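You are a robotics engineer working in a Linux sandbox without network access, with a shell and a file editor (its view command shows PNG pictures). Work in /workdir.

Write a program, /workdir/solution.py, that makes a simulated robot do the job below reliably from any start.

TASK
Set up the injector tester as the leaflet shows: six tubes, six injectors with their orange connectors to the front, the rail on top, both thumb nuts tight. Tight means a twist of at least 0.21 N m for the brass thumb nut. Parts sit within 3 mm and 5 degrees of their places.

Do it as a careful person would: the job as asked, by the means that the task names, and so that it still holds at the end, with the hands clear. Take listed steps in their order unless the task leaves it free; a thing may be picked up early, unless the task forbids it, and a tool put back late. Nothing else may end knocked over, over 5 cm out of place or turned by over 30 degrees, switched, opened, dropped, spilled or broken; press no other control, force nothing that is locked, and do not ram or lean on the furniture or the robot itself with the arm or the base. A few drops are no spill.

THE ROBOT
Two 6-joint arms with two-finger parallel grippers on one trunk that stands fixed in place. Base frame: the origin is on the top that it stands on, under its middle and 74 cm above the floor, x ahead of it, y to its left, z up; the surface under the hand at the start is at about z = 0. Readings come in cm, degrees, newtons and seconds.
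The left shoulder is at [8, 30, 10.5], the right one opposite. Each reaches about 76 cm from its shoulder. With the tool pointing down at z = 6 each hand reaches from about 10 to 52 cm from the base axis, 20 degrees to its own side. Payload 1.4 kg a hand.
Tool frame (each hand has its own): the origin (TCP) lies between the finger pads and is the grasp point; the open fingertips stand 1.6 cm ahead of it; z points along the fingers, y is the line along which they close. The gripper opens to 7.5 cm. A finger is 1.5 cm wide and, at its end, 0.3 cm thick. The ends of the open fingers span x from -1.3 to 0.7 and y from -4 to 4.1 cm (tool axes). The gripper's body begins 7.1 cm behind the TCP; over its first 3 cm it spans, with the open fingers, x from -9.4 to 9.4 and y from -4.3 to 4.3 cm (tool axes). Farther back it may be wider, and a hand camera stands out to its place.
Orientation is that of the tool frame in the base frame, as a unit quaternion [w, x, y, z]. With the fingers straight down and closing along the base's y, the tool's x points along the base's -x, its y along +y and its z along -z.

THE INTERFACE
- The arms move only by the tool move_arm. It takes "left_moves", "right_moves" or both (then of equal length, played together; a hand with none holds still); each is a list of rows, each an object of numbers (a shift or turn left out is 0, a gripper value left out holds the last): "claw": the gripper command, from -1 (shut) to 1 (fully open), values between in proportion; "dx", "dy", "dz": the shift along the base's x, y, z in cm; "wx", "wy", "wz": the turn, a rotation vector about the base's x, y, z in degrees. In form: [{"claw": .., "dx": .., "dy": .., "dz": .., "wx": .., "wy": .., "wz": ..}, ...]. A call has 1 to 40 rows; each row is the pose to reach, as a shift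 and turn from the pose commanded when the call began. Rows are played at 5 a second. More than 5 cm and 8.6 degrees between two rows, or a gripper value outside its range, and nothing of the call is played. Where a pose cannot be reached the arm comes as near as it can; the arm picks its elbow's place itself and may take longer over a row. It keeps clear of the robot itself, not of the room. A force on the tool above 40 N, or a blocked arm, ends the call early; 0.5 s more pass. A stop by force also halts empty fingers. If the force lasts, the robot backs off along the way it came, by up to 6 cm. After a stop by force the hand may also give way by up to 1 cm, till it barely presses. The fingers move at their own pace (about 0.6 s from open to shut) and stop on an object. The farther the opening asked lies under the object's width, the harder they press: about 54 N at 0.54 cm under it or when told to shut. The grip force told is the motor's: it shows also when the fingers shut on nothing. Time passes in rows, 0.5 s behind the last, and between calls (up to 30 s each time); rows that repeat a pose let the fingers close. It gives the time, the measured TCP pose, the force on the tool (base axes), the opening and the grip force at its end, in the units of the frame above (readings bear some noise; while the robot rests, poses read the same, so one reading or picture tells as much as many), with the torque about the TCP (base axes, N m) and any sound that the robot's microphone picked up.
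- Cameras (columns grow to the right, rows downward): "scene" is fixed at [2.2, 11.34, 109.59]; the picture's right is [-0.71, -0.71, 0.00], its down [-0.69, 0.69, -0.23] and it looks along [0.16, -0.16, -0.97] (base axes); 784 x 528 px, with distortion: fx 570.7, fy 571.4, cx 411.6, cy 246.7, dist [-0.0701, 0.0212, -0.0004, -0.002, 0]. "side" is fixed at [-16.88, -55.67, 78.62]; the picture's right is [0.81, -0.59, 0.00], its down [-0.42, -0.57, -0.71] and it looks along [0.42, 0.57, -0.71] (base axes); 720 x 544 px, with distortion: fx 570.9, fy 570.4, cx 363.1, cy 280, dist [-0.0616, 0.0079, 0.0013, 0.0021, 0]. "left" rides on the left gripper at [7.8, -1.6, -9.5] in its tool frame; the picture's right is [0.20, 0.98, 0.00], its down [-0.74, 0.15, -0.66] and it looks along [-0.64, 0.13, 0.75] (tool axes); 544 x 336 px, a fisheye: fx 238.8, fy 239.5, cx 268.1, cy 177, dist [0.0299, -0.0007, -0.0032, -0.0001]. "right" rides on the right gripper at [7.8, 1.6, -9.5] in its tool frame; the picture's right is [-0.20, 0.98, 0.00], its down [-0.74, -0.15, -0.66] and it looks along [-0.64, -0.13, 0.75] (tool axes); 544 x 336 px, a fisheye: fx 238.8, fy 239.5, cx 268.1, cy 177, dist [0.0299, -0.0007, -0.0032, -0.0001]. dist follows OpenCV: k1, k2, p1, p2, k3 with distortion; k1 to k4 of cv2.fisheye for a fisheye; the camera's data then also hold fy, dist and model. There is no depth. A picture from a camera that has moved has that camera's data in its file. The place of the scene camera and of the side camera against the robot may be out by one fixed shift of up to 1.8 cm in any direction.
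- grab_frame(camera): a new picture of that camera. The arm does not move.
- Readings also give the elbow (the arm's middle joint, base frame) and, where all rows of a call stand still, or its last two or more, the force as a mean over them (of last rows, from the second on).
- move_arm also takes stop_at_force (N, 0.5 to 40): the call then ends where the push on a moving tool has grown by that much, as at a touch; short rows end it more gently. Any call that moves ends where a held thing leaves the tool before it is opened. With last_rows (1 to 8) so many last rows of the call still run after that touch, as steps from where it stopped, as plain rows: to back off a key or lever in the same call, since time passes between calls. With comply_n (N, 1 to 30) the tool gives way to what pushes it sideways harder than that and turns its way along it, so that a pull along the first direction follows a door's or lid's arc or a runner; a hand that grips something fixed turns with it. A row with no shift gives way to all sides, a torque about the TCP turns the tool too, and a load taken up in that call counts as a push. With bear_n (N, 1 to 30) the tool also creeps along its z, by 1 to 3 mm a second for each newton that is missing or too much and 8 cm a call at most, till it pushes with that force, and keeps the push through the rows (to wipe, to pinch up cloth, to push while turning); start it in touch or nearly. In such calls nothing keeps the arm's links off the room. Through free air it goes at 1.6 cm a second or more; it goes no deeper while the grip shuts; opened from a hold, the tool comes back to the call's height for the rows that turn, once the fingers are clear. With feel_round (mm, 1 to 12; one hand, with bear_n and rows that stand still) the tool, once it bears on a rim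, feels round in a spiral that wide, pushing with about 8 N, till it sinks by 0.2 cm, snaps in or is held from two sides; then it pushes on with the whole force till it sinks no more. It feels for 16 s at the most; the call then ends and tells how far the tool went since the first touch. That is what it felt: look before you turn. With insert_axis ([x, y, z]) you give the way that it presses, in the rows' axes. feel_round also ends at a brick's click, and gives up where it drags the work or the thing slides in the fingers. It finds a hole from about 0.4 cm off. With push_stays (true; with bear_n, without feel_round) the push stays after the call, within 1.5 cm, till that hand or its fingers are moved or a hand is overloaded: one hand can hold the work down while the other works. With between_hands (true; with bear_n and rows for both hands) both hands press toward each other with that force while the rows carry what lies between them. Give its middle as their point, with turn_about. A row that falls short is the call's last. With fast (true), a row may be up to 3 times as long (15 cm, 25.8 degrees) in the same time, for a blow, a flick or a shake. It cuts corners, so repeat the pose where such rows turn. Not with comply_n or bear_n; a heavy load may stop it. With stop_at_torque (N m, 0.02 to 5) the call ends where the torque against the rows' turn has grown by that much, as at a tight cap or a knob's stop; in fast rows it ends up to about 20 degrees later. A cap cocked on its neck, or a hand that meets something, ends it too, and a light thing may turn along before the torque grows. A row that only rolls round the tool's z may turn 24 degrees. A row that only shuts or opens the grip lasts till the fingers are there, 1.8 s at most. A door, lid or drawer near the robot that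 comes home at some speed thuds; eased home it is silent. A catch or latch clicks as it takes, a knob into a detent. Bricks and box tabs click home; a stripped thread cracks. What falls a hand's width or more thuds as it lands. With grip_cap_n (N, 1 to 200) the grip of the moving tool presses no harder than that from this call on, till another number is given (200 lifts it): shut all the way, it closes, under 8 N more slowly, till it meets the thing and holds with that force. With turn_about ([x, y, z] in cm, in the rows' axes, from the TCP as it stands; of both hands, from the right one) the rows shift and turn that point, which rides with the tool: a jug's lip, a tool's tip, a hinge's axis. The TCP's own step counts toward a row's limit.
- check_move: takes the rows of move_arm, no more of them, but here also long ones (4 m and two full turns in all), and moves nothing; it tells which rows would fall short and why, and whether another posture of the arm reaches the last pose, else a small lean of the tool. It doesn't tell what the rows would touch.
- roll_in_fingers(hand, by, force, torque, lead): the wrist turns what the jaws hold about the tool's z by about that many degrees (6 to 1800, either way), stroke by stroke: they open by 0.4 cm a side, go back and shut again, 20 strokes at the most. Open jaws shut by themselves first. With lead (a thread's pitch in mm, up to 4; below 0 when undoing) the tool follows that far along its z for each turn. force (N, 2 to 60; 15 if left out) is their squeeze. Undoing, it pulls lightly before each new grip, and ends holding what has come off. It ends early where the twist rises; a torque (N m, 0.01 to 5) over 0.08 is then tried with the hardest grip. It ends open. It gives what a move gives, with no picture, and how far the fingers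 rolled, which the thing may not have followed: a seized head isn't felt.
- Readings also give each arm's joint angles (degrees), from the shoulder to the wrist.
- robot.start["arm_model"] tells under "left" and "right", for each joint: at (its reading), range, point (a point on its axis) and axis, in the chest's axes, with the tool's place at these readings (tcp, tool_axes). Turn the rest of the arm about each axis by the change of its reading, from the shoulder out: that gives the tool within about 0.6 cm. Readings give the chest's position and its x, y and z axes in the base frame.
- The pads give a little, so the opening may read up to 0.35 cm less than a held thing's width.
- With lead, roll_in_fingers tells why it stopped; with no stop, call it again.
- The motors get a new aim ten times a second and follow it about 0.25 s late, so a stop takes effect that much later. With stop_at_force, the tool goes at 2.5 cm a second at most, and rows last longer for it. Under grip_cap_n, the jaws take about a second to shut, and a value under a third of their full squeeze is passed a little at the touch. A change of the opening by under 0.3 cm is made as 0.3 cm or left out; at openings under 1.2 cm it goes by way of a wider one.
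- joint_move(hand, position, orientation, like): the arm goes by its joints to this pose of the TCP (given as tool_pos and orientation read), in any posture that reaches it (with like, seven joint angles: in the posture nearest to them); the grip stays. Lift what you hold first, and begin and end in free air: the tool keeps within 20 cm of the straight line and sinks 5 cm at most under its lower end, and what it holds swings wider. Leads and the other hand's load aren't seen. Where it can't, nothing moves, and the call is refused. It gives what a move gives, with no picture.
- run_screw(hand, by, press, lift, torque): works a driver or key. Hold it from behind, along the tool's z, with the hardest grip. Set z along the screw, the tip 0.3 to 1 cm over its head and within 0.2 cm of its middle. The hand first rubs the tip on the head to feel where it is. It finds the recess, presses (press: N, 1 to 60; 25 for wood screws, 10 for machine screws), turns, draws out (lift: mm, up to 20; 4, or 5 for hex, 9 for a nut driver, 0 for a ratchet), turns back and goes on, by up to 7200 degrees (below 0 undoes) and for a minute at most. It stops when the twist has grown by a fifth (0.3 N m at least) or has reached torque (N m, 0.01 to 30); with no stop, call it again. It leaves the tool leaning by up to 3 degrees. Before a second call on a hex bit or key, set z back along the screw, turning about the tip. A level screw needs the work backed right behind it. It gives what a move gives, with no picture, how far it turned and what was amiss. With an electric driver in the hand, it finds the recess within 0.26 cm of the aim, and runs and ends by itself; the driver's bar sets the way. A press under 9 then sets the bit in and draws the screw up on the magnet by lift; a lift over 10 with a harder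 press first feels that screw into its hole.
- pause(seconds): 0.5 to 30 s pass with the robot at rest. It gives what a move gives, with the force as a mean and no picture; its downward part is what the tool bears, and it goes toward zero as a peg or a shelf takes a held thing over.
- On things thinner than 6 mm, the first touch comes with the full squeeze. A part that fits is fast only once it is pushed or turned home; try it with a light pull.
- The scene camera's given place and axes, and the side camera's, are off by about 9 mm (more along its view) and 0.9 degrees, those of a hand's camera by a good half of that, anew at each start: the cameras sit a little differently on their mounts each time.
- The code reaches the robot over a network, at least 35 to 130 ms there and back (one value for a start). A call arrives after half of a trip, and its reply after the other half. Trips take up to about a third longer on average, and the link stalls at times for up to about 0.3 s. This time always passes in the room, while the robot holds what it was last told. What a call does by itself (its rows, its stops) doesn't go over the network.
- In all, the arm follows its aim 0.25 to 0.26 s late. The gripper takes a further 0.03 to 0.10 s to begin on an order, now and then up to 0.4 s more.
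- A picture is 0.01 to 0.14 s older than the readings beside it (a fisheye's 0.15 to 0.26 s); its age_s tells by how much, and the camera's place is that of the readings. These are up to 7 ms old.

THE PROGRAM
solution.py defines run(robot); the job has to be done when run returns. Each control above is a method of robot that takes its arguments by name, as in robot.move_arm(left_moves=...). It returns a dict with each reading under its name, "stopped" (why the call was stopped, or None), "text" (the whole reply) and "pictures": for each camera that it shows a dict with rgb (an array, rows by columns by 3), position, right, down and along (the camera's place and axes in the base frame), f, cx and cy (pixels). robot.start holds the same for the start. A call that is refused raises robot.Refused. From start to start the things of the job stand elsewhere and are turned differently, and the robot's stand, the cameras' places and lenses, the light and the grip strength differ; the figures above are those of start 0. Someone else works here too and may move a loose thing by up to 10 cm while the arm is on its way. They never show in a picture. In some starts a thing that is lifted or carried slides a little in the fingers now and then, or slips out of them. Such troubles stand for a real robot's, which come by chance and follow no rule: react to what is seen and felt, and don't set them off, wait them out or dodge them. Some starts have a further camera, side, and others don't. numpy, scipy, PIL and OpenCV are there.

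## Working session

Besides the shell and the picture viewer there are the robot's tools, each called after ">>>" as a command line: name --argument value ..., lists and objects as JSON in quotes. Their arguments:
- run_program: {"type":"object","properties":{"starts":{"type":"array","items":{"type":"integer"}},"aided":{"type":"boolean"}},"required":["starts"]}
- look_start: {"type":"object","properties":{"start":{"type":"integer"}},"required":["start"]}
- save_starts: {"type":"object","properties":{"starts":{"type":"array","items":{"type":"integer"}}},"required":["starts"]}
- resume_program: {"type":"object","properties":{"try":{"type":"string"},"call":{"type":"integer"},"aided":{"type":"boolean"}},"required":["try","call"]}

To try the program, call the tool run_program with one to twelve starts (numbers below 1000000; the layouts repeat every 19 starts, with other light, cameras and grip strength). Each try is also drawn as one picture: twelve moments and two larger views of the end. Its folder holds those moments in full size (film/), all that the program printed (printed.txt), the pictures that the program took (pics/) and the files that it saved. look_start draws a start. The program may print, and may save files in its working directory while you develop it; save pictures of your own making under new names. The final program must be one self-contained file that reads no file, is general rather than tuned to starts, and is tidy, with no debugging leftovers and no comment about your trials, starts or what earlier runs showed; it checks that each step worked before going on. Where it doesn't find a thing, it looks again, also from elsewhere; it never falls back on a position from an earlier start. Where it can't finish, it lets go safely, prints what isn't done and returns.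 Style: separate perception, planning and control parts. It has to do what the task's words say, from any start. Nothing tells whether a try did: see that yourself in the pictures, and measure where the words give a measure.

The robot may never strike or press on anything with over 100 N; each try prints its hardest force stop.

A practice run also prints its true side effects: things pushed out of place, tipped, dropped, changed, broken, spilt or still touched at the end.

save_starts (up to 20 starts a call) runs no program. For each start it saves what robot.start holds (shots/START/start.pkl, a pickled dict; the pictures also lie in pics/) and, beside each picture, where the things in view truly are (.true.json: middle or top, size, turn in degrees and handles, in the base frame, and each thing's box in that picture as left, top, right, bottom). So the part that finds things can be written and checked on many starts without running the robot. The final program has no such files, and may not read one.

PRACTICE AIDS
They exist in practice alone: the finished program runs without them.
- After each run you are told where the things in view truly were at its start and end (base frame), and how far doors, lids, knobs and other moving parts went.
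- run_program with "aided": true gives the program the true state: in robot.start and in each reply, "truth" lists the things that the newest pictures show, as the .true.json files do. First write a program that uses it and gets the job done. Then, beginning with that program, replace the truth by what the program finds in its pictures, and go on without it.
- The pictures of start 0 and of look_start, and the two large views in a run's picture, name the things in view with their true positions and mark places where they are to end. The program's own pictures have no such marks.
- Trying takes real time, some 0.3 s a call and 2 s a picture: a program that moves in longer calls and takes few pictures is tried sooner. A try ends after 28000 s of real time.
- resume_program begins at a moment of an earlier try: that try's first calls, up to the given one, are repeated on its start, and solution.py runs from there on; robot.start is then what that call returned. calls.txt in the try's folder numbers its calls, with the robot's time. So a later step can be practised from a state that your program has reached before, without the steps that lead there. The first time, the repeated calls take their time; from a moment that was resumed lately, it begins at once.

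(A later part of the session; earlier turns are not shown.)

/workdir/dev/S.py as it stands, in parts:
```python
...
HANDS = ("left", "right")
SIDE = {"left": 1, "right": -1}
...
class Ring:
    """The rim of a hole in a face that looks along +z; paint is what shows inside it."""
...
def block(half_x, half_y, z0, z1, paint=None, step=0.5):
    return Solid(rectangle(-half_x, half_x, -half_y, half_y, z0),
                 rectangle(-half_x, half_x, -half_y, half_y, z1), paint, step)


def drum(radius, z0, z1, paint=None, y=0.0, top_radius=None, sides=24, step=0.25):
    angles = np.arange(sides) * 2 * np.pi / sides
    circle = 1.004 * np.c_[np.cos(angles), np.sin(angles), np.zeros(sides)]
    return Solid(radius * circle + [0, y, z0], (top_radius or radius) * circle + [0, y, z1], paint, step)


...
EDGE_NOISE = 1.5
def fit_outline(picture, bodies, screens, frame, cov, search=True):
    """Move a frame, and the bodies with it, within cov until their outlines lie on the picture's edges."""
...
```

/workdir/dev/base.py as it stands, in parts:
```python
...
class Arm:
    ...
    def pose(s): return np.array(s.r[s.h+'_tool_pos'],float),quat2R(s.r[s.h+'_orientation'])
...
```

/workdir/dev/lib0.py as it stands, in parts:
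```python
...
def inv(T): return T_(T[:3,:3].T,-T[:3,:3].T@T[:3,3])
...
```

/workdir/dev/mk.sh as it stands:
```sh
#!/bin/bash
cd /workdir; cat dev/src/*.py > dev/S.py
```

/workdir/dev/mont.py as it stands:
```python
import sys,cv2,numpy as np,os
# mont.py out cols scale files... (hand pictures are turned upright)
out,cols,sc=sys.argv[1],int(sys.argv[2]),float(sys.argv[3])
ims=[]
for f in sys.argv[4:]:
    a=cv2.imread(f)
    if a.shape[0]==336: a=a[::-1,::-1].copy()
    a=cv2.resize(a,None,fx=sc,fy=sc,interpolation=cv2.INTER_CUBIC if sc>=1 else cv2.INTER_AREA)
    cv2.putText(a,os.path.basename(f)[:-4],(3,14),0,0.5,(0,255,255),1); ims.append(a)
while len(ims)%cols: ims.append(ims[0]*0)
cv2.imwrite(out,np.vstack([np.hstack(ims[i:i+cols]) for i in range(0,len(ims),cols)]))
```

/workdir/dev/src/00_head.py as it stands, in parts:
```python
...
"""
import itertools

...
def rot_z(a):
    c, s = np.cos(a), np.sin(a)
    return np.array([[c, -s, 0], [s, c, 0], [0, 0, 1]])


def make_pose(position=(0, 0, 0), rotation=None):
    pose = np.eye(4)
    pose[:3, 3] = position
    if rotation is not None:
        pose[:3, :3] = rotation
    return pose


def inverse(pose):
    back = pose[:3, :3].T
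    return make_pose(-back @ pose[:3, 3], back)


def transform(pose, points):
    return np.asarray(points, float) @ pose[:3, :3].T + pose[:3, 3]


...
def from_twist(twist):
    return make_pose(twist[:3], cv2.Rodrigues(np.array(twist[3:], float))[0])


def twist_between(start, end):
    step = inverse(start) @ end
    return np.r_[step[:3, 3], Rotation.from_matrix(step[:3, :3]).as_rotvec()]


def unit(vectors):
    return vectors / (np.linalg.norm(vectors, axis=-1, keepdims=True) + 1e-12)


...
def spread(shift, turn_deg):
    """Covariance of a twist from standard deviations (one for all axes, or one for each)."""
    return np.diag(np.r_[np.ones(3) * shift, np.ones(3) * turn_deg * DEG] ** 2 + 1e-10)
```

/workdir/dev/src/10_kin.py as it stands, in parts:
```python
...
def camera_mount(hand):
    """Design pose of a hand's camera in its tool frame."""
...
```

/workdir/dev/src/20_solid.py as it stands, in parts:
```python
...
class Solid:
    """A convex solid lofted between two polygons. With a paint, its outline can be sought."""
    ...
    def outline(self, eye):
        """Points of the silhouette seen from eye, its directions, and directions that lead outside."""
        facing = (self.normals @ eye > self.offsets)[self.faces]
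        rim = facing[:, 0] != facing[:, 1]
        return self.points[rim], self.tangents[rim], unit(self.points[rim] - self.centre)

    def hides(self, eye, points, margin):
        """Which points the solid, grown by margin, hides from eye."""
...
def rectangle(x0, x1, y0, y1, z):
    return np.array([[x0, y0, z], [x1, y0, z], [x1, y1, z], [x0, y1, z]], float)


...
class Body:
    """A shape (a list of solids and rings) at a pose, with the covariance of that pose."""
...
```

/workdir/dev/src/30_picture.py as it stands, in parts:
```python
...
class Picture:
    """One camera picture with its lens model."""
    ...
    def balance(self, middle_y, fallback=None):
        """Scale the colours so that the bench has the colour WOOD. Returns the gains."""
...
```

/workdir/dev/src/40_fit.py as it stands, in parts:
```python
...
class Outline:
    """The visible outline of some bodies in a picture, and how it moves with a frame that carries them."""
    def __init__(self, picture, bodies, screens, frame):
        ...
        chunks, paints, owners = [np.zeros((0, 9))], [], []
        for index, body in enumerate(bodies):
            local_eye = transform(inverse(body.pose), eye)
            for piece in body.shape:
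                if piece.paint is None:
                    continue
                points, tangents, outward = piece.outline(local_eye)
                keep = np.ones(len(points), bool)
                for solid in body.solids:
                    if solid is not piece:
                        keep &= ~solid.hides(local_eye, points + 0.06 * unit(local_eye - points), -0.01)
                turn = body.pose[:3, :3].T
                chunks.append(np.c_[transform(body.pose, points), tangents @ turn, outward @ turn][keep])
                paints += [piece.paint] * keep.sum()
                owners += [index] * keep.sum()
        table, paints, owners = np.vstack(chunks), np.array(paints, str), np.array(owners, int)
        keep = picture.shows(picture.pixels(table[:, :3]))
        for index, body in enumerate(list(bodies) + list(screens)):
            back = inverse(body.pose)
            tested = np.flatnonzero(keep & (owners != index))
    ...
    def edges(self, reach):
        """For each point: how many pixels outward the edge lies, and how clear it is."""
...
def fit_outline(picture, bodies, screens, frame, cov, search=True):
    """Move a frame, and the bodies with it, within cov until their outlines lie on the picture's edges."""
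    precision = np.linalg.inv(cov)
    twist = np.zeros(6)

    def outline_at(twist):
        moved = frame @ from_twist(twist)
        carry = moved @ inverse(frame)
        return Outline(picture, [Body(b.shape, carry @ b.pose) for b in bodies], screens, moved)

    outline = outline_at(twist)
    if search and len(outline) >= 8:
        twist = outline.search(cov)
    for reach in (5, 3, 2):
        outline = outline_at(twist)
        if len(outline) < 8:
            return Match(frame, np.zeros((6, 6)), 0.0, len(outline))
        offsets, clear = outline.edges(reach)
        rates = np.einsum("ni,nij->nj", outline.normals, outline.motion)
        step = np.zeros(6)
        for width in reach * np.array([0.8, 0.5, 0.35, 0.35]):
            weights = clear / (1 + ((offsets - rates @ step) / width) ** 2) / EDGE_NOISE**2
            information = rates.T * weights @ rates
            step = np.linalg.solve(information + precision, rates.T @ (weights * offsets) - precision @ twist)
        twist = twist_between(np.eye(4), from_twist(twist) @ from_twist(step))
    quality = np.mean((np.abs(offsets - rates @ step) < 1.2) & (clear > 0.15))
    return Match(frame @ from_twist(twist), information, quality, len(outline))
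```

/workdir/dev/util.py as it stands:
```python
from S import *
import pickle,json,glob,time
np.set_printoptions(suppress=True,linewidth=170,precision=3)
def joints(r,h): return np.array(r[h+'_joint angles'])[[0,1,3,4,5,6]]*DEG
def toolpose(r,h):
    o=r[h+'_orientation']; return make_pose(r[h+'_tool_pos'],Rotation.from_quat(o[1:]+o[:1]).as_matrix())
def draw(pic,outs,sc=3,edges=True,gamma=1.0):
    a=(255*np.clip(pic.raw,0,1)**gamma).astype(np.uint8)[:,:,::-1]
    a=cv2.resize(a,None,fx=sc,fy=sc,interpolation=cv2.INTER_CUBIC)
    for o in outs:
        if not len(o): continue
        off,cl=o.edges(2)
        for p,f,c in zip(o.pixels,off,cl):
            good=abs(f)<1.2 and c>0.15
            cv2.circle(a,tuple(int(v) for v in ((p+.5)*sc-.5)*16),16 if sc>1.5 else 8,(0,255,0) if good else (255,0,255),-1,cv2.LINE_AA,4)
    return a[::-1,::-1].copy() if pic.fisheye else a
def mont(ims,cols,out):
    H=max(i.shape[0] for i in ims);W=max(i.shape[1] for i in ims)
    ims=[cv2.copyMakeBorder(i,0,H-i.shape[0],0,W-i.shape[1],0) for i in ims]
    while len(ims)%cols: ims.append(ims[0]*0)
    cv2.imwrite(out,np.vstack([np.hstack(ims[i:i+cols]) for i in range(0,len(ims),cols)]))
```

View /workdir/v/a.png

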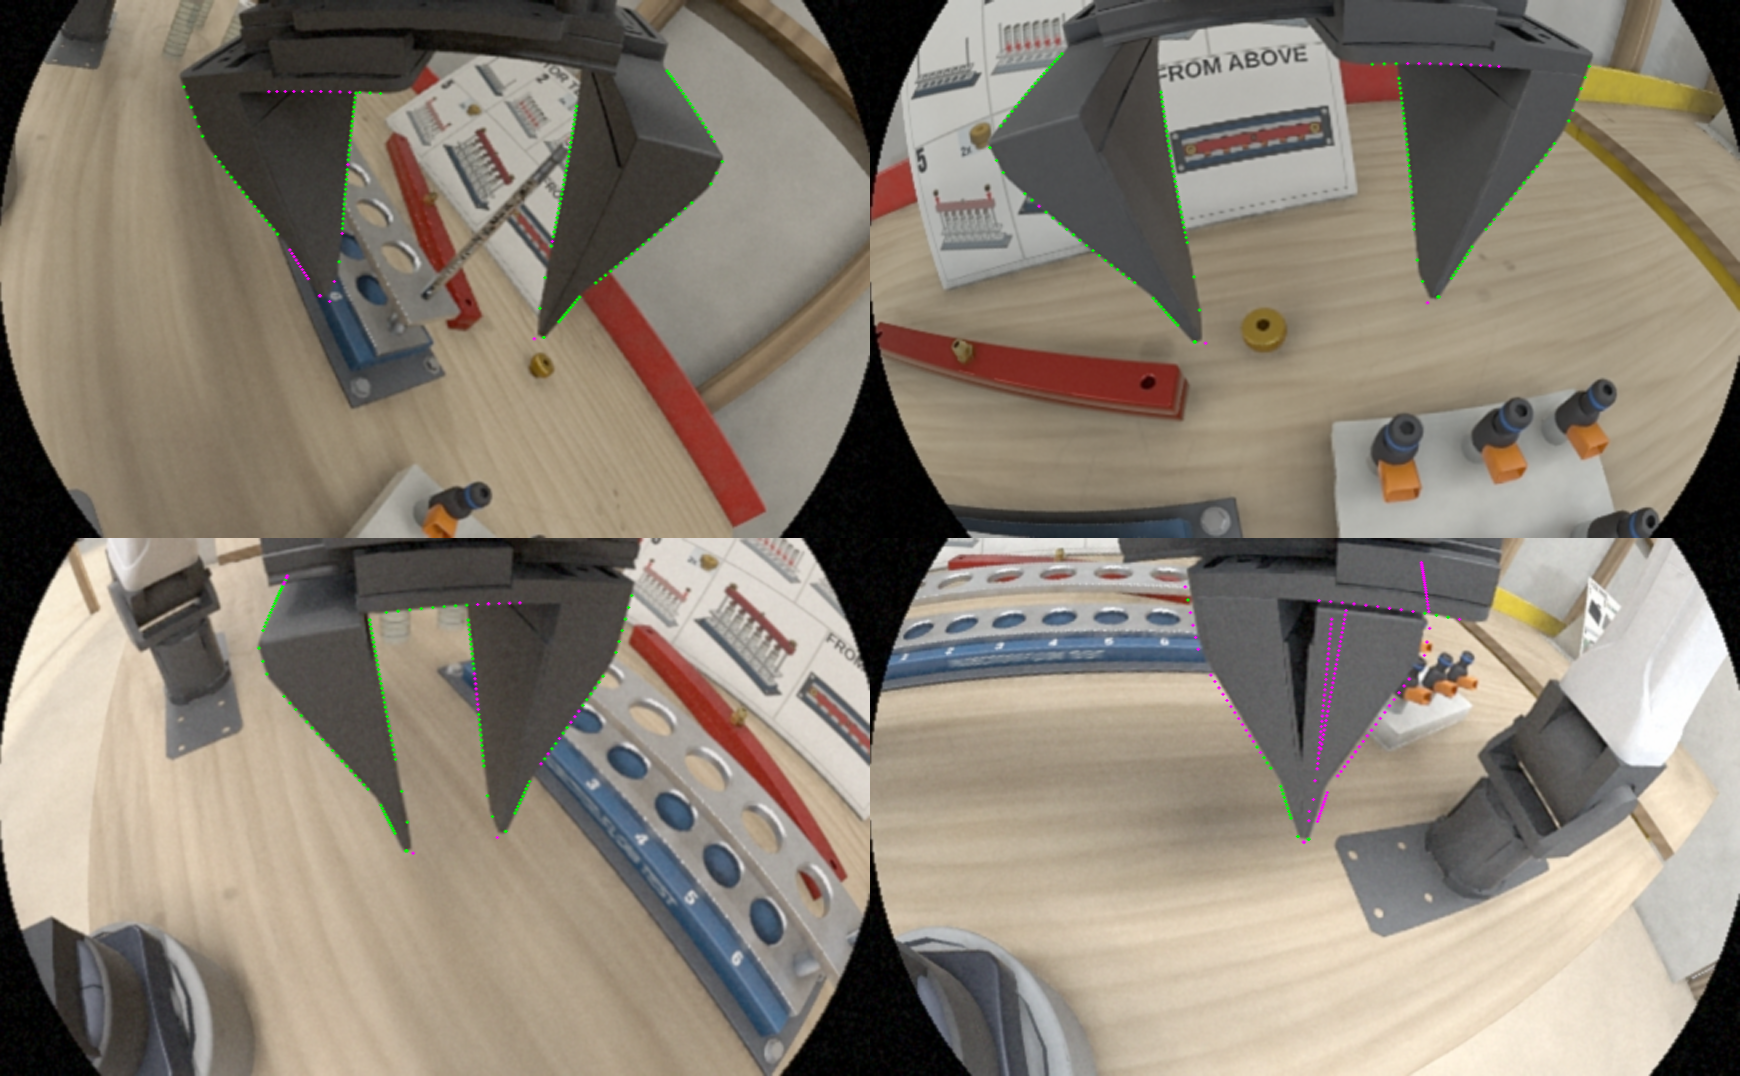

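```bash
cd /workdir; cat > dev/geo.py <<'E'
from util import *
from scipy.spatial import cKDTree
def allpts(shape): return np.vstack([p.points for p in shape])
def refine(build,g,obs,prior,reach=2,free=None,g0=None):
    """obs: list of dict(pic,pose,cov,screens,args,pose0); one GN step on g and the poses (Schur)."""
    keys=free or list(g);n=len(keys);H=np.diag([1/prior.get(k,prior['*'])**2 for k in keys]);b=-H@np.array([g[k]-(g0 or g)[k] for k in keys]);st=[];rs=[];cache={}
    for o in obs:
        a=o.get('args',())
        if a not in cache:
            sh=build(g,*a);P=allpts(sh);D=[]
            for k in keys:
                for e in (1e-6,-1e-6):
                    Q=allpts(build({**g,k:g[k]+e},*a))
                    if Q.shape==P.shape and abs(Q-P).max()<1e-3: D.append((Q-P)/e);break
                else: D.append(P*0)
            cache[a]=sh,cKDTree(P),np.stack(D,-1)
        sh,tree,D=cache[a]
        ol=Outline(o['pic'],[Body(sh,o['pose'])],o['screens'],o['pose'])
        if len(ol)<8: st.append(None);continue
        off,cl=ol.edges(reach);idx=tree.query(transform(inverse(o['pose']),ol.points))[1]
        Jp=np.einsum('ni,nij->nj',ol.normals,ol.motion);Jg=np.einsum('ni,nik->nk',Jp[:,:3],D[idx]);w=cl/(1+(off/reach/.35)**2)/EDGE_NOISE**2
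        Pr=np.linalg.inv(o['cov']);A=np.linalg.inv(Jp.T*w@Jp+Pr);B=Jp.T*w@Jg;c=Jp.T@(w*off)-Pr@twist_between(o['pose0'],o['pose'])
        H+=Jg.T*w@Jg-B.T@A@B;b+=Jg.T@(w*off)-B.T@A@c;st.append((A,B,c));rs+=list(off[cl>.15])
    d=np.linalg.solve(H,b)
    for o,s in zip(obs,st):
        if s: o['pose']=o['pose']@from_twist(s[0]@(s[2]-s[1]@d))
    print('med',round(np.median(np.abs(rs)),3),len(rs),end='; ',flush=True)
    return {**g,**{k:g[k]+v for k,v in zip(keys,d)}}
def show(g): print({k:round(float(v),3) for k,v in g.items()})
E
cat > dev/fing2.py <<'E'
from geo import *
g0=dict(z1=1.6,z2=-1.25,z3=-5.3,zB=-6.2,zA=-6.8,f1=.72,f2=.72,f3=.68,b1=-.15,b2=-2.9,b3=-6.6,i1=0,i2=.1,i3=.3,o1=.2,o2=.7,o3=2.5,zb=-6.4,yb=-3.4,xb=.72)
def build(g,h,w):
    out=[]
    for s in (1,-1):
        y=s*SIDE[h]
        L=[rectangle(g[f'b{i}'],g[f'f{i}'],y*(w/2+g[f'i{i}']),y*(w/2+g[f'o{i}']),g[z]) for i,z in ((1,'z1'),(2,'z2'),(3,'z3'),(3,'zA' if s>0 else 'zB'))]
        out+=[Solid(a,b,'black',.2) for a,b in zip(L,L[1:])]
    y=SIDE[h]
    out.append(Solid(*[rectangle(-1,g['xb'],y*(w/2+g['yb']),y*(w/2+1),z) for z in (g['zb'],-7.2)],'black'))
    out.append(Solid(*[rectangle(-9.4,.0,-4.5,4.5,z) for z in (-7.1,-11)]))
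    return out
V,M=pickle.load(open('dev/fing.pkl','rb'));obs=[];i=0
def add(p,h,w,m):
    p.balance(0);p.pose=camera_mount(h);T=camera_mount(h)
    A=np.eye(6);A[:3,:3]=A[3:,3:]=T[:3,:3];A[:3,3:]=np.cross(T[:3,3],T[:3,:3].T).T
    obs.append(dict(pic=p,pose=T@inverse(T@from_twist(m)),pose0=np.eye(4),cov=A@spread([.3,.3,.55],.35)@A.T*(1 if w>7 else 25),screens=[],args=(h,w)))
for s in range(19):
    d=pickle.load(open(f'shots/{s}/start.pkl','rb'))
    for h in HANDS: add(Picture(d['pictures'][h]),h,7.5,M[i]);i+=1
for s in (0,19,38):
    LOG=pickle.load(open(f'runs/003_start{s}/log.pkl','rb'))
    for h in HANDS:
        for g in [l for l in LOG if l['kind']=='grab' and l['cam']==h][-6:-1]: add(Picture(g['r']['pictures'][h]),h,g['last'][h+'_gripper_width'],M[i])
        i+=1
g=g0
for r in (4,3,2,2,2): g=refine(build,g,obs,{'*':.3,'z1':.02,'i1':.03},r,g0=g0)
show(g)
for o in obs[38:]: print(o['args'],twist_between(np.eye(4),o['pose'])*[1,1,1,57,57,57])
mont([draw(o['pic'],[Outline(o['pic'],[Body(build(g,*o['args']),o['pose'])],[],o['pose'])],1.6,gamma=.7) for o in (obs[5],obs[-7])],2,'v/a.png')
E
python3 dev/fing2.py
```

```text
med 0.571 15223; med 0.26 15100; med 0.254 14824; med 0.246 14873; med 0.246 14628; {'z1': 1.607, 'z2': -0.822, 'z3': -4.965, 'zB': -6.011, 'zA': -6.751, 'f1': 0.614, 'f2': 0.595, 'f3': 0.357, 'b1': -0.575, 'b2': -2.705, 'b3': -6.55, 'i1': 0.002, 'i2': 0.07, 'i3': 0.36, 'o1': 0.3, 'o2': 0.711, 'o3': 2.641, 'zb': -6.328, 'yb': -3.57, 'xb': 0.753}
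('left', 7.51) [ 0.349  0.167 -0.736 -0.342  0.01   0.226]
('left', 5.98) [ 0.389  0.192 -0.748 -0.432  0.268  0.574]
('left', 4.49) [ 0.339  0.196 -0.727 -0.147  0.383  0.566]
('left', 2.99) [ 0.321  0.194 -0.709  0.075  0.536  0.765]
('left', 1.9) [ 0.284  0.201 -0.691 -0.111  0.634  0.613]
('right', 7.51) [-0.175  0.163  0.934 -0.045  0.066  0.149]
('right', 5.98) [-0.165  0.17   0.925 -0.139  0.082  0.205]
('right', 4.49) [-0.185  0.164  0.95  -0.091  0.411  0.177]
('right', 2.99) [-0.213  0.164  0.979 -0.064  0.531  0.357]
('right', 1.9) [-0.236  0.159  1.005 -0.21   0.815  0.108]
('left', 7.5) [ 0.621  0.179 -0.014 -0.103  0.103  0.144]
('left', 6.01) [ 0.615  0.196  0.006 -0.071  0.376  0.334]
('left', 4.49) [0.588 0.187 0.02  0.173 0.443 0.152]
('left', 3.0) [0.56  0.191 0.027 0.657 0.431 0.643]
('left', 1.9) [0.515 0.192 0.071 0.445 0.748 0.266]
('right', 7.5) [ 0.066  0.171 -0.347 -0.089 -0.1    0.297]
('right', 6.01) [ 0.04   0.183 -0.328 -0.077  0.073  0.58 ]
('right', 4.49) [ 0.047  0.182 -0.333 -0.249  0.156  0.487]
('right', 3.0) [ 0.014  0.174 -0.309 -0.245  0.224  0.38 ]
('right', 1.9) [ 0.004  0.175 -0.299 -0.281  0.535  0.275]
('left', 7.5) [ 0.237  0.027 -0.592  0.053 -0.076  0.184]
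('left', 6.0) [ 0.229  0.046 -0.571  0.274  0.319  0.457]
('left', 4.5) [ 0.203  0.051 -0.555  0.457  0.399  0.53 ]
('left', 3.0) [ 0.18   0.059 -0.546  0.744  0.329  0.874]
('left', 1.9) [ 0.167  0.055 -0.535  0.527  0.596  0.617]
('right', 7.5) [ 0.313 -0.316 -0.463  0.12   0.155 -0.133]
('right', 6.0) [ 0.331 -0.337 -0.462  0.006  0.82  -0.436]
('right', 4.5) [ 0.32  -0.349 -0.44  -0.283  0.873 -0.723]
('right', 3.0) [ 0.301 -0.34  -0.423 -0.103  1.082 -0.526]
('right', 1.9) [ 0.285 -0.347 -0.418 -0.223  1.261 -0.557]
```

View /workdir/v/a.png

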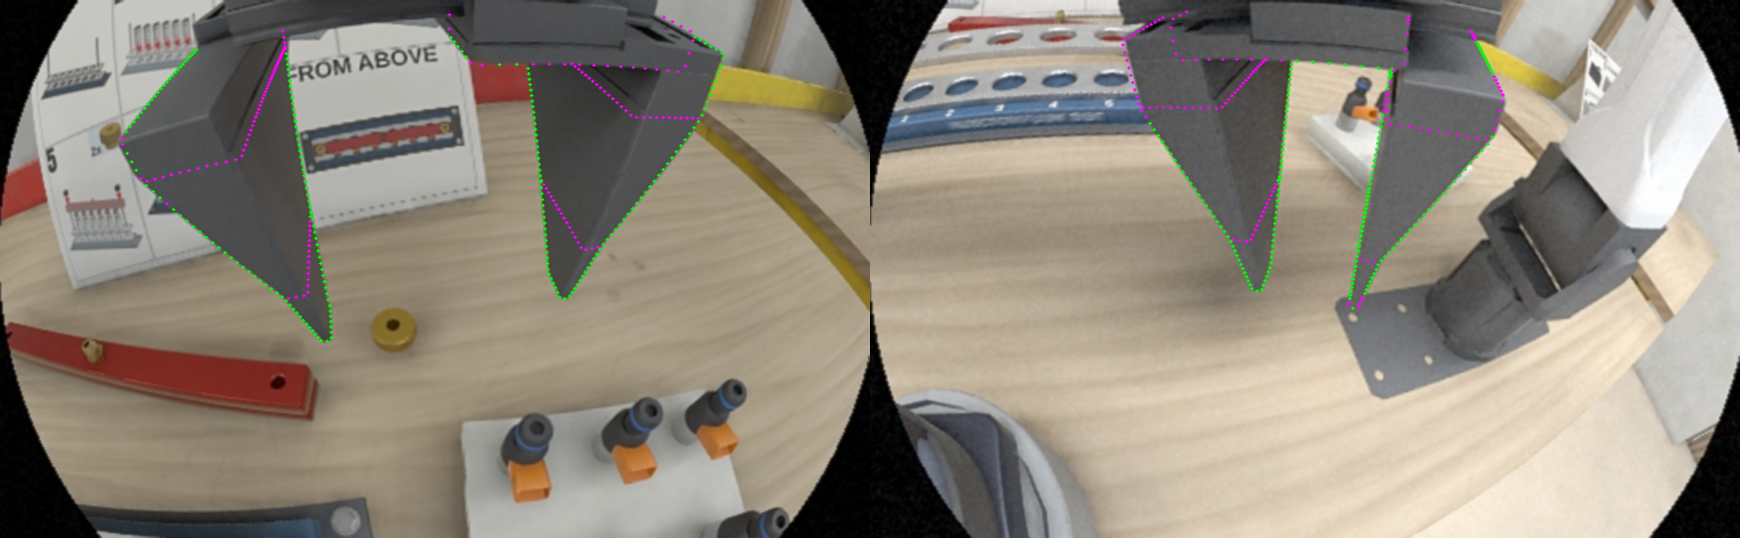

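```bash
cd /workdir; python3 - <<'E'
import re
f='dev/src/20_solid.py';s=open(f).read()
s=s.replace("""        return self.points[rim], self.tangents[rim], unit(self.points[rim] - self.centre)
""","""        points, tangents = self.points[rim], self.tangents[rim]
        outward = unit(np.cross(tangents, points - eye))
        return points, tangents, outward * np.sign(np.sum(outward * (points - self.centre), 1))[:, None]
""");open(f,'w').write(s)
f='dev/src/40_fit.py';s=open(f).read()
s=s.replace("""                for solid in body.solids:
                    if solid is not piece:
                        keep &= ~solid.hides(local_eye, points + 0.06 * unit(local_eye - points), -0.01)
""","""                before = points + 0.06 * unit(local_eye - points)
                beyond = local_eye + 3 * (points + 0.05 * outward - local_eye)
                for solid in body.solids:
                    if solid is not piece and keep.any():
                        tested = beyond if solid.paint == piece.paint else before
                        keep[keep] = ~solid.hides(local_eye, tested[keep], -0.01)
""");open(f,'w').write(s)
f='dev/fing2.py';s=open(f).read()
a=s.index('g0=');b=s.index('V,M=')
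s=s[:a]+'''L0=np.array([rectangle(-.45,.7,0,.28,1.6),rectangle(-2.8,.7,.08,.7,-1.0),rectangle(-6.5,.6,.33,2.55,-5.2)])
g0={f'v{i}':v for i,v in enumerate(L0.ravel())};g0.update(zA=-6.8,zB=-6.15,zb=-6.4,yb=-3.4,xb=.72)
def build(g,h,w):
    out=[];L=np.array([g[f'v{i}'] for i in range(36)]).reshape(3,4,3)
    for s in (1,-1):
        top=L[2]*[1,1,0]+[0,0,g['zA' if s>0 else 'zB']]
        K=(np.array([*L,top])+[0,w/2,0])*[1,s*SIDE[h],1]
        out+=[Solid(a,b,'black',.2) for a,b in zip(K,K[1:])]
    y=SIDE[h]
    out.append(Solid(*[rectangle(-1,g['xb'],y*(w/2+g['yb']),y*(w/2+1),z) for z in (g['zb'],-7.2)],'black'))
    out.append(Solid(*[rectangle(-9.4,.75,-w/2-2,w/2+2,z) for z in (-6.8,-11)]))
    return out
'''+s[b:]
s=s.replace("for r in (4,3,2,2,2): g=refine(build,g,obs,{'*':.3,'z1':.02,'i1':.03},r,g0=g0)\nshow(g)","""for r in (4,3,2,2,2,2,2,2):
    g=refine(build,g,obs,{'*':.12,**{f'v{i}':.02 for i in (1,4,2,5,8,11)}},r,g0=g0)
    for k in range(38,len(obs),5):
        m=from_twist(np.mean([twist_between(np.eye(4),o['pose']) for o in obs[k:k+5]],0))
        for o in obs[k:k+5]: o['pose0']=m;o['cov']=spread(.015,.1)
print(np.array([g[f'v{i}'] for i in range(36)]).reshape(3,4,3).round(2).tolist());show({k:g[k] for k in list(g)[36:]})
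print(np.mean([twist_between(np.eye(4),o['pose']) for o in obs[:38]],0)*[1,1,1,57,57,57])""").replace("obs[38:]:","obs[38::5]:")
open(f,'w').write(s)
E
dev/mk.sh; time python3 dev/fing2.py
```

```text
med 0.6 12567; med 0.214 12422; med 0.191 12394; med 0.176 12249; med 0.165 12100; med 0.153 12046; med 0.14 11967; med 0.132 11937; [[[-0.52, 0.01, 1.58], [0.59, 0.01, 1.59], [0.63, 0.28, 1.6], [-0.45, 0.28, 1.6]], [[-2.44, 0.05, -0.63], [0.71, 0.04, -0.83], [0.67, 0.75, -1.17], [-2.8, 0.71, -1.0]], [[-6.53, 0.35, -5.17], [0.55, 0.33, -5.25], [0.65, 2.53, -5.38], [-6.5, 2.54, -5.2]]]
{'zA': -6.874, 'zB': -6.154, 'zb': -6.386, 'yb': -3.539, 'xb': 0.746}
[-0.048  0.032 -0.006  0.108  0.053 -0.002]
('left', 7.51) [ 0.333  0.184 -0.658 -0.538  0.403  0.416]
('right', 7.51) [-0.204  0.174  1.005  0.165  0.12   0.354]
('left', 7.5) [ 0.559  0.176  0.084 -0.05   0.312  0.174]
('right', 7.5) [ 0.027  0.186 -0.258  0.076 -0.011  0.523]
('left', 7.5) [ 0.196  0.04  -0.497  0.078  0.156  0.407]
('right', 7.5) [ 0.302 -0.33  -0.373  0.275  0.651 -0.398]
real	0m46.837s
user	0m46.687s
sys	0m0.315s
```

```bash
cd /workdir
cat > dev/src/25_models.py <<'E'
FINGER_SECTIONS = np.array([
    [[-0.52, 0.01, 1.58], [0.59, 0.01, 1.59], [0.63, 0.28, 1.60], [-0.45, 0.28, 1.60]],
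    [[-2.44, 0.05, -0.63], [0.71, 0.04, -0.83], [0.67, 0.75, -1.17], [-2.80, 0.71, -1.00]],
    [[-6.53, 0.35, -5.17], [0.55, 0.33, -5.25], [0.65, 2.53, -5.38], [-6.50, 2.54, -5.20]]])


@functools.lru_cache(maxsize=None)
def gripper_shape(hand, width):
    """The fingers at an opening, their slide and the gripper's body, in the tool frame."""
    side, half, shape = SIDE[hand], width / 2, []
    for way, root in ((side, -6.87), (-side, -6.15)):
        sections = np.array([*FINGER_SECTIONS, FINGER_SECTIONS[2] * [1, 1, 0] + [0, 0, root]])
        sections = (sections + [0, half, 0]) * [1, way, 1]
        shape += [Solid(a, b, "black", 0.2) for a, b in zip(sections, sections[1:])]
    slide = [rectangle(-1, 0.75, side * (half - 3.54), side * (half + 1), z) for z in (-6.39, -7.2)]
    housing = [rectangle(-9.4, 0.75, -max(half + 2, 4.6), max(half + 2, 4.6), z) for z in (-6.8, -11)]
    return shape + [Solid(*slide, "black"), Solid(*housing)]


E
sed -i 's/^import itertools/import functools\nimport itertools/' dev/src/00_head.py
python3 - <<'E'
f='dev/src/00_head.py';s=open(f).read()
s=s.replace('''def unit(''','''def adjoint(pose):
    """Turns a twist in a pose's own axes into the same motion in the axes that the pose is given in."""
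    turn = pose[:3, :3]
    return np.block([[turn, np.cross(pose[:3, 3], turn.T).T], [np.zeros((3, 3)), turn]])


def unit(''');open(f,'w').write(s)
E
dev/mk.sh
cat > dev/stand1.py <<'E'
from geo import *
g0=dict(bx=5,by=19.2,bz=.3,cx=3.4,cy=17.0,cz=1.5,lx=2.3,ly=16.8,l0=2.0,l1=2.4,tx=2.3,ty=16.8,t0=6.25,t1=6.65,p=4.55,hr=1.65,lr=1.65,sy=15.2,sr=.4,sz=20.3,ox=3.9,oy=18.16,orad=.68,oz=.4)
def build(g):
    sh=[block(g['bx'],g['by'],0,g['bz'],'slate'),block(g['cx'],g['cy'],g['bz'],g['cz'],'blue'),block(g['lx'],g['ly'],g['l0'],g['l1'],'steel'),block(g['tx'],g['ty'],g['t0'],g['t1'],'steel')]
    sh+=[drum(g['sr'],g['t1'],g['sz'],'any',s*g['sy'],sides=12,step=.4) for s in(1,-1)]
    for k in range(6): sh+=[Ring([0,(k-2.5)*g['p'],g['t1']],g['hr'],'any'),Ring([0,(k-2.5)*g['p'],g['l1']],g['lr'],'any')]
    sh+=[Ring([a*g['ox'],b*g['oy'],g['oz']],g['orad'],'any',12) for a in(1,-1) for b in(1,-1)]
    return sh
def load(s):
    LOG=pickle.load(open(f'runs/003_start{s}/log.pkl','rb'));obs=[]
    for h in HANDS:
        G=[l for l in LOG if l['kind']=='grab' and l['cam']==h]
        p=Picture(G[-6]['r']['pictures'][h]);gain=p.balance(0);T=p.pose=camera_mount(h)
        m=fit_outline(p,[Body(gripper_shape(h,7.5),np.eye(4))],[],T,spread([.3,.3,.55],.35))
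        mount=T@inverse(m.pose)@T;prev=None
        for g in G[:-5]:
            p=Picture(g['r']['pictures'][h]);tool=toolpose(g['last'],h);p.pose=tool@mount;p.balance(0,gain)
            obs.append(dict(pic=p,tool=tool,q=joints(g['last'],h),h=h,s=s,screens=[Body(gripper_shape(h,7.5),tool)],mount=mount,r=g['last']))
    return obs
if __name__=='__main__':
  S=make_pose([32.3,.4,0],rot_z(-.05));sh=build(g0);out=[]
  for s in (0,19,38):
    obs=load(s);t=time.time()
    for o in obs:
        best=None
        for k in (1.,.6):
            m=fit_outline(o['pic'],[Body(sh,S)],o['screens'],o['tool'],spread(.6*k,2.5*k))
            if best is None or m.quality>best.quality: best=m
        P=best.pose@inverse(o['tool'])@S
        m=fit_outline(o['pic'],[Body(sh,P)],o['screens'],P,spread(.4,1.2))
        out.append((m.pose,m.quality,m.count))
    print(s,time.time()-t,[f'{q:.2f}' for _,q,_ in out[-len(obs):]])
  pickle.dump(out,open('dev/stand1.pkl','wb'))
  mont([draw(obs[i]['pic'],[Outline(obs[i]['pic'],[Body(sh,out[180+i][0])],obs[i]['screens'],S)],1.6) for i in (1,5,33,50,81,89)],2,'v/a.png')
E
python3 dev/stand1.py | tr -d "',"
```

```text
0 30.2062566280365 [0.66 0.65 0.69 0.79 0.80 0.75 0.74 0.79 0.74 0.78 0.78 0.76 0.75 0.71 0.67 0.78 0.67 0.76 0.78 0.78 0.72 0.76 0.68 0.76 0.75 0.70 0.74 0.78 0.81 0.66 0.68 0.72 0.68 0.73 0.66 0.69 0.63 0.68 0.66 0.72 0.71 0.69 0.71 0.63 0.55 0.75 0.72 0.71 0.71 0.75 0.67 0.64 0.50 0.68 0.65 0.57 0.62 0.71 0.76 0.72 0.60 0.72 0.75 0.66 0.73 0.73 0.71 0.77 0.66 0.75 0.49 0.62 0.72 0.76 0.71 0.48 0.52 0.59 0.57 0.58 0.72 0.57 0.65 0.61 0.59 0.59 0.50 0.63 0.58 0.69]
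19 27.83163595199585 [0.67 0.68 0.76 0.76 0.82 0.78 0.75 0.79 0.76 0.76 0.75 0.77 0.75 0.73 0.68 0.78 0.69 0.73 0.74 0.78 0.76 0.79 0.68 0.76 0.76 0.78 0.75 0.79 0.77 0.66 0.72 0.73 0.71 0.71 0.66 0.70 0.63 0.62 0.70 0.72 0.65 0.69 0.72 0.64 0.58 0.71 0.71 0.77 0.76 0.73 0.63 0.63 0.48 0.73 0.70 0.62 0.69 0.69 0.73 0.72 0.54 0.70 0.75 0.72 0.72 0.73 0.73 0.76 0.66 0.71 0.52 0.64 0.72 0.76 0.75 0.52 0.55 0.57 0.62 0.55 0.71 0.58 0.62 0.60 0.63 0.59 0.50 0.65 0.60 0.66]
38 28.81963324546814 [0.65 0.67 0.76 0.78 0.79 0.79 0.76 0.80 0.75 0.79 0.74 0.77 0.76 0.71 0.70 0.74 0.66 0.74 0.77 0.78 0.72 0.76 0.65 0.76 0.75 0.72 0.73 0.75 0.77 0.70 0.69 0.67 0.70 0.71 0.66 0.72 0.58 0.67 0.71 0.71 0.68 0.67 0.71 0.61 0.64 0.72 0.67 0.75 0.70 0.74 0.62 0.61 0.52 0.69 0.59 0.63 0.58 0.72 0.72 0.72 0.66 0.70 0.73 0.63 0.73 0.71 0.69 0.73 0.63 0.71 0.55 0.61 0.69 0.75 0.72 0.48 0.49 0.59 0.57 0.56 0.69 0.52 0.63 0.61 0.58 0.58 0.50 0.63 0.55 0.58]
```

View /workdir/v/a.png

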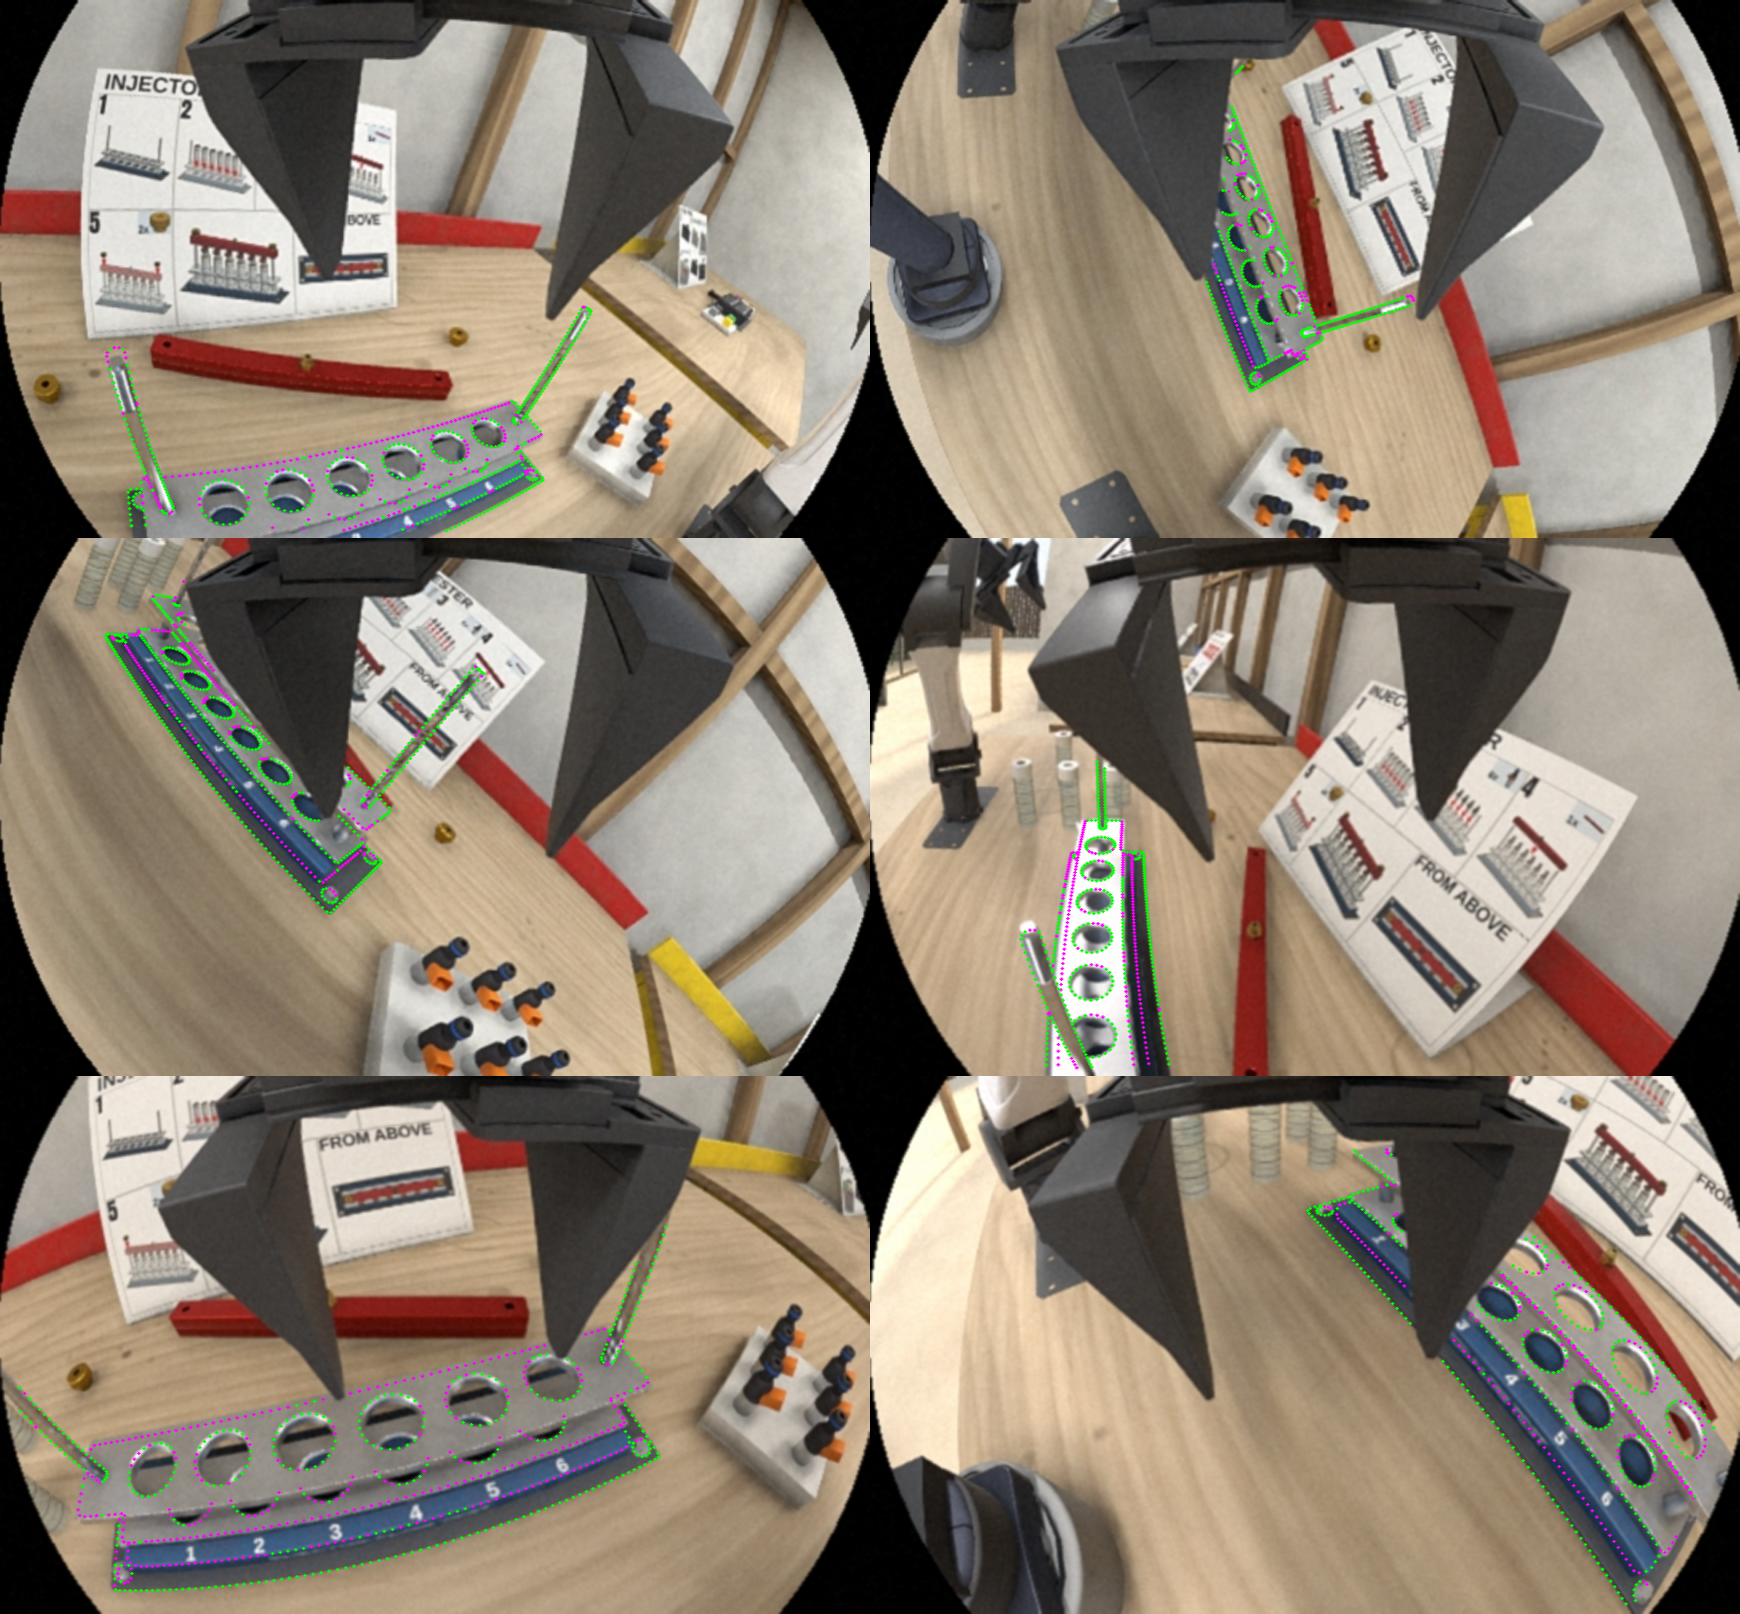

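```bash
cd /workdir; cat > dev/stand2.py <<'E'
from stand1 import *
out=pickle.load(open('dev/stand1.pkl','rb'));obs=load(0)+load(19)+load(38)
for o,(P,q,n) in zip(obs,out): o.update(pose=P,pose0=P,cov=spread(1,3))
g0.update(cx=3.6,tx=2.45,lx=2.45,sz=20.0);g=g0
for r in (6,5,4,4,3,3,2,2,2): g=refine(build,g,obs,{'*':.5,'p':1e-4},r,g0=g0)
show(g);res=[]
for o in obs:
    m=fit_outline(o['pic'],[Body(build(g),o['pose'])],o['screens'],o['pose'],spread(1,3),False)
    res.append(dict(q=o['q'],h=o['h'],s=o['s'],tool=o['tool'],mount=o['mount'],SC=inverse(o['pic'].pose)@m.pose,info=m.information,quality=m.quality,r=o['r']))
pickle.dump((g,res),open('dev/stand2.pkl','wb'))
print(np.percentile([r['quality'] for r in res],[0,5,50,95]))
mont([draw(obs[i]['pic'],[Outline(obs[i]['pic'],[Body(build(g),obs[i]['pose'])],obs[i]['screens'],np.eye(4))],3)[450:] for i in (181,261,24)],1,'v/a.png')
E
python3 dev/stand2.py
```

```text
med 0.684 156947; med 0.397 164734; med 0.325 140662; med 0.362 171428; med 0.217 105023; med 0.187 104944; med 0.175 103757; med 0.162 103617; med 0.158 103618; {'bx': 4.921, 'by': 19.241, 'bz': 0.351, 'cx': 3.839, 'cy': 16.73, 'cz': 1.932, 'lx': 2.636, 'ly': 16.786, 'l0': 2.643, 'l1': 2.52, 'tx': 2.664, 'ty': 16.793, 't0': 6.593, 't1': 6.473, 'p': 4.55, 'hr': 1.65, 'lr': 1.65, 'sy': 15.027, 'sr': 0.379, 'sz': 20.056, 'ox': 3.908, 'oy': 18.148, 'orad': 0.643, 'oz': 0.902}
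[0.648 0.745 0.91  0.956]
```

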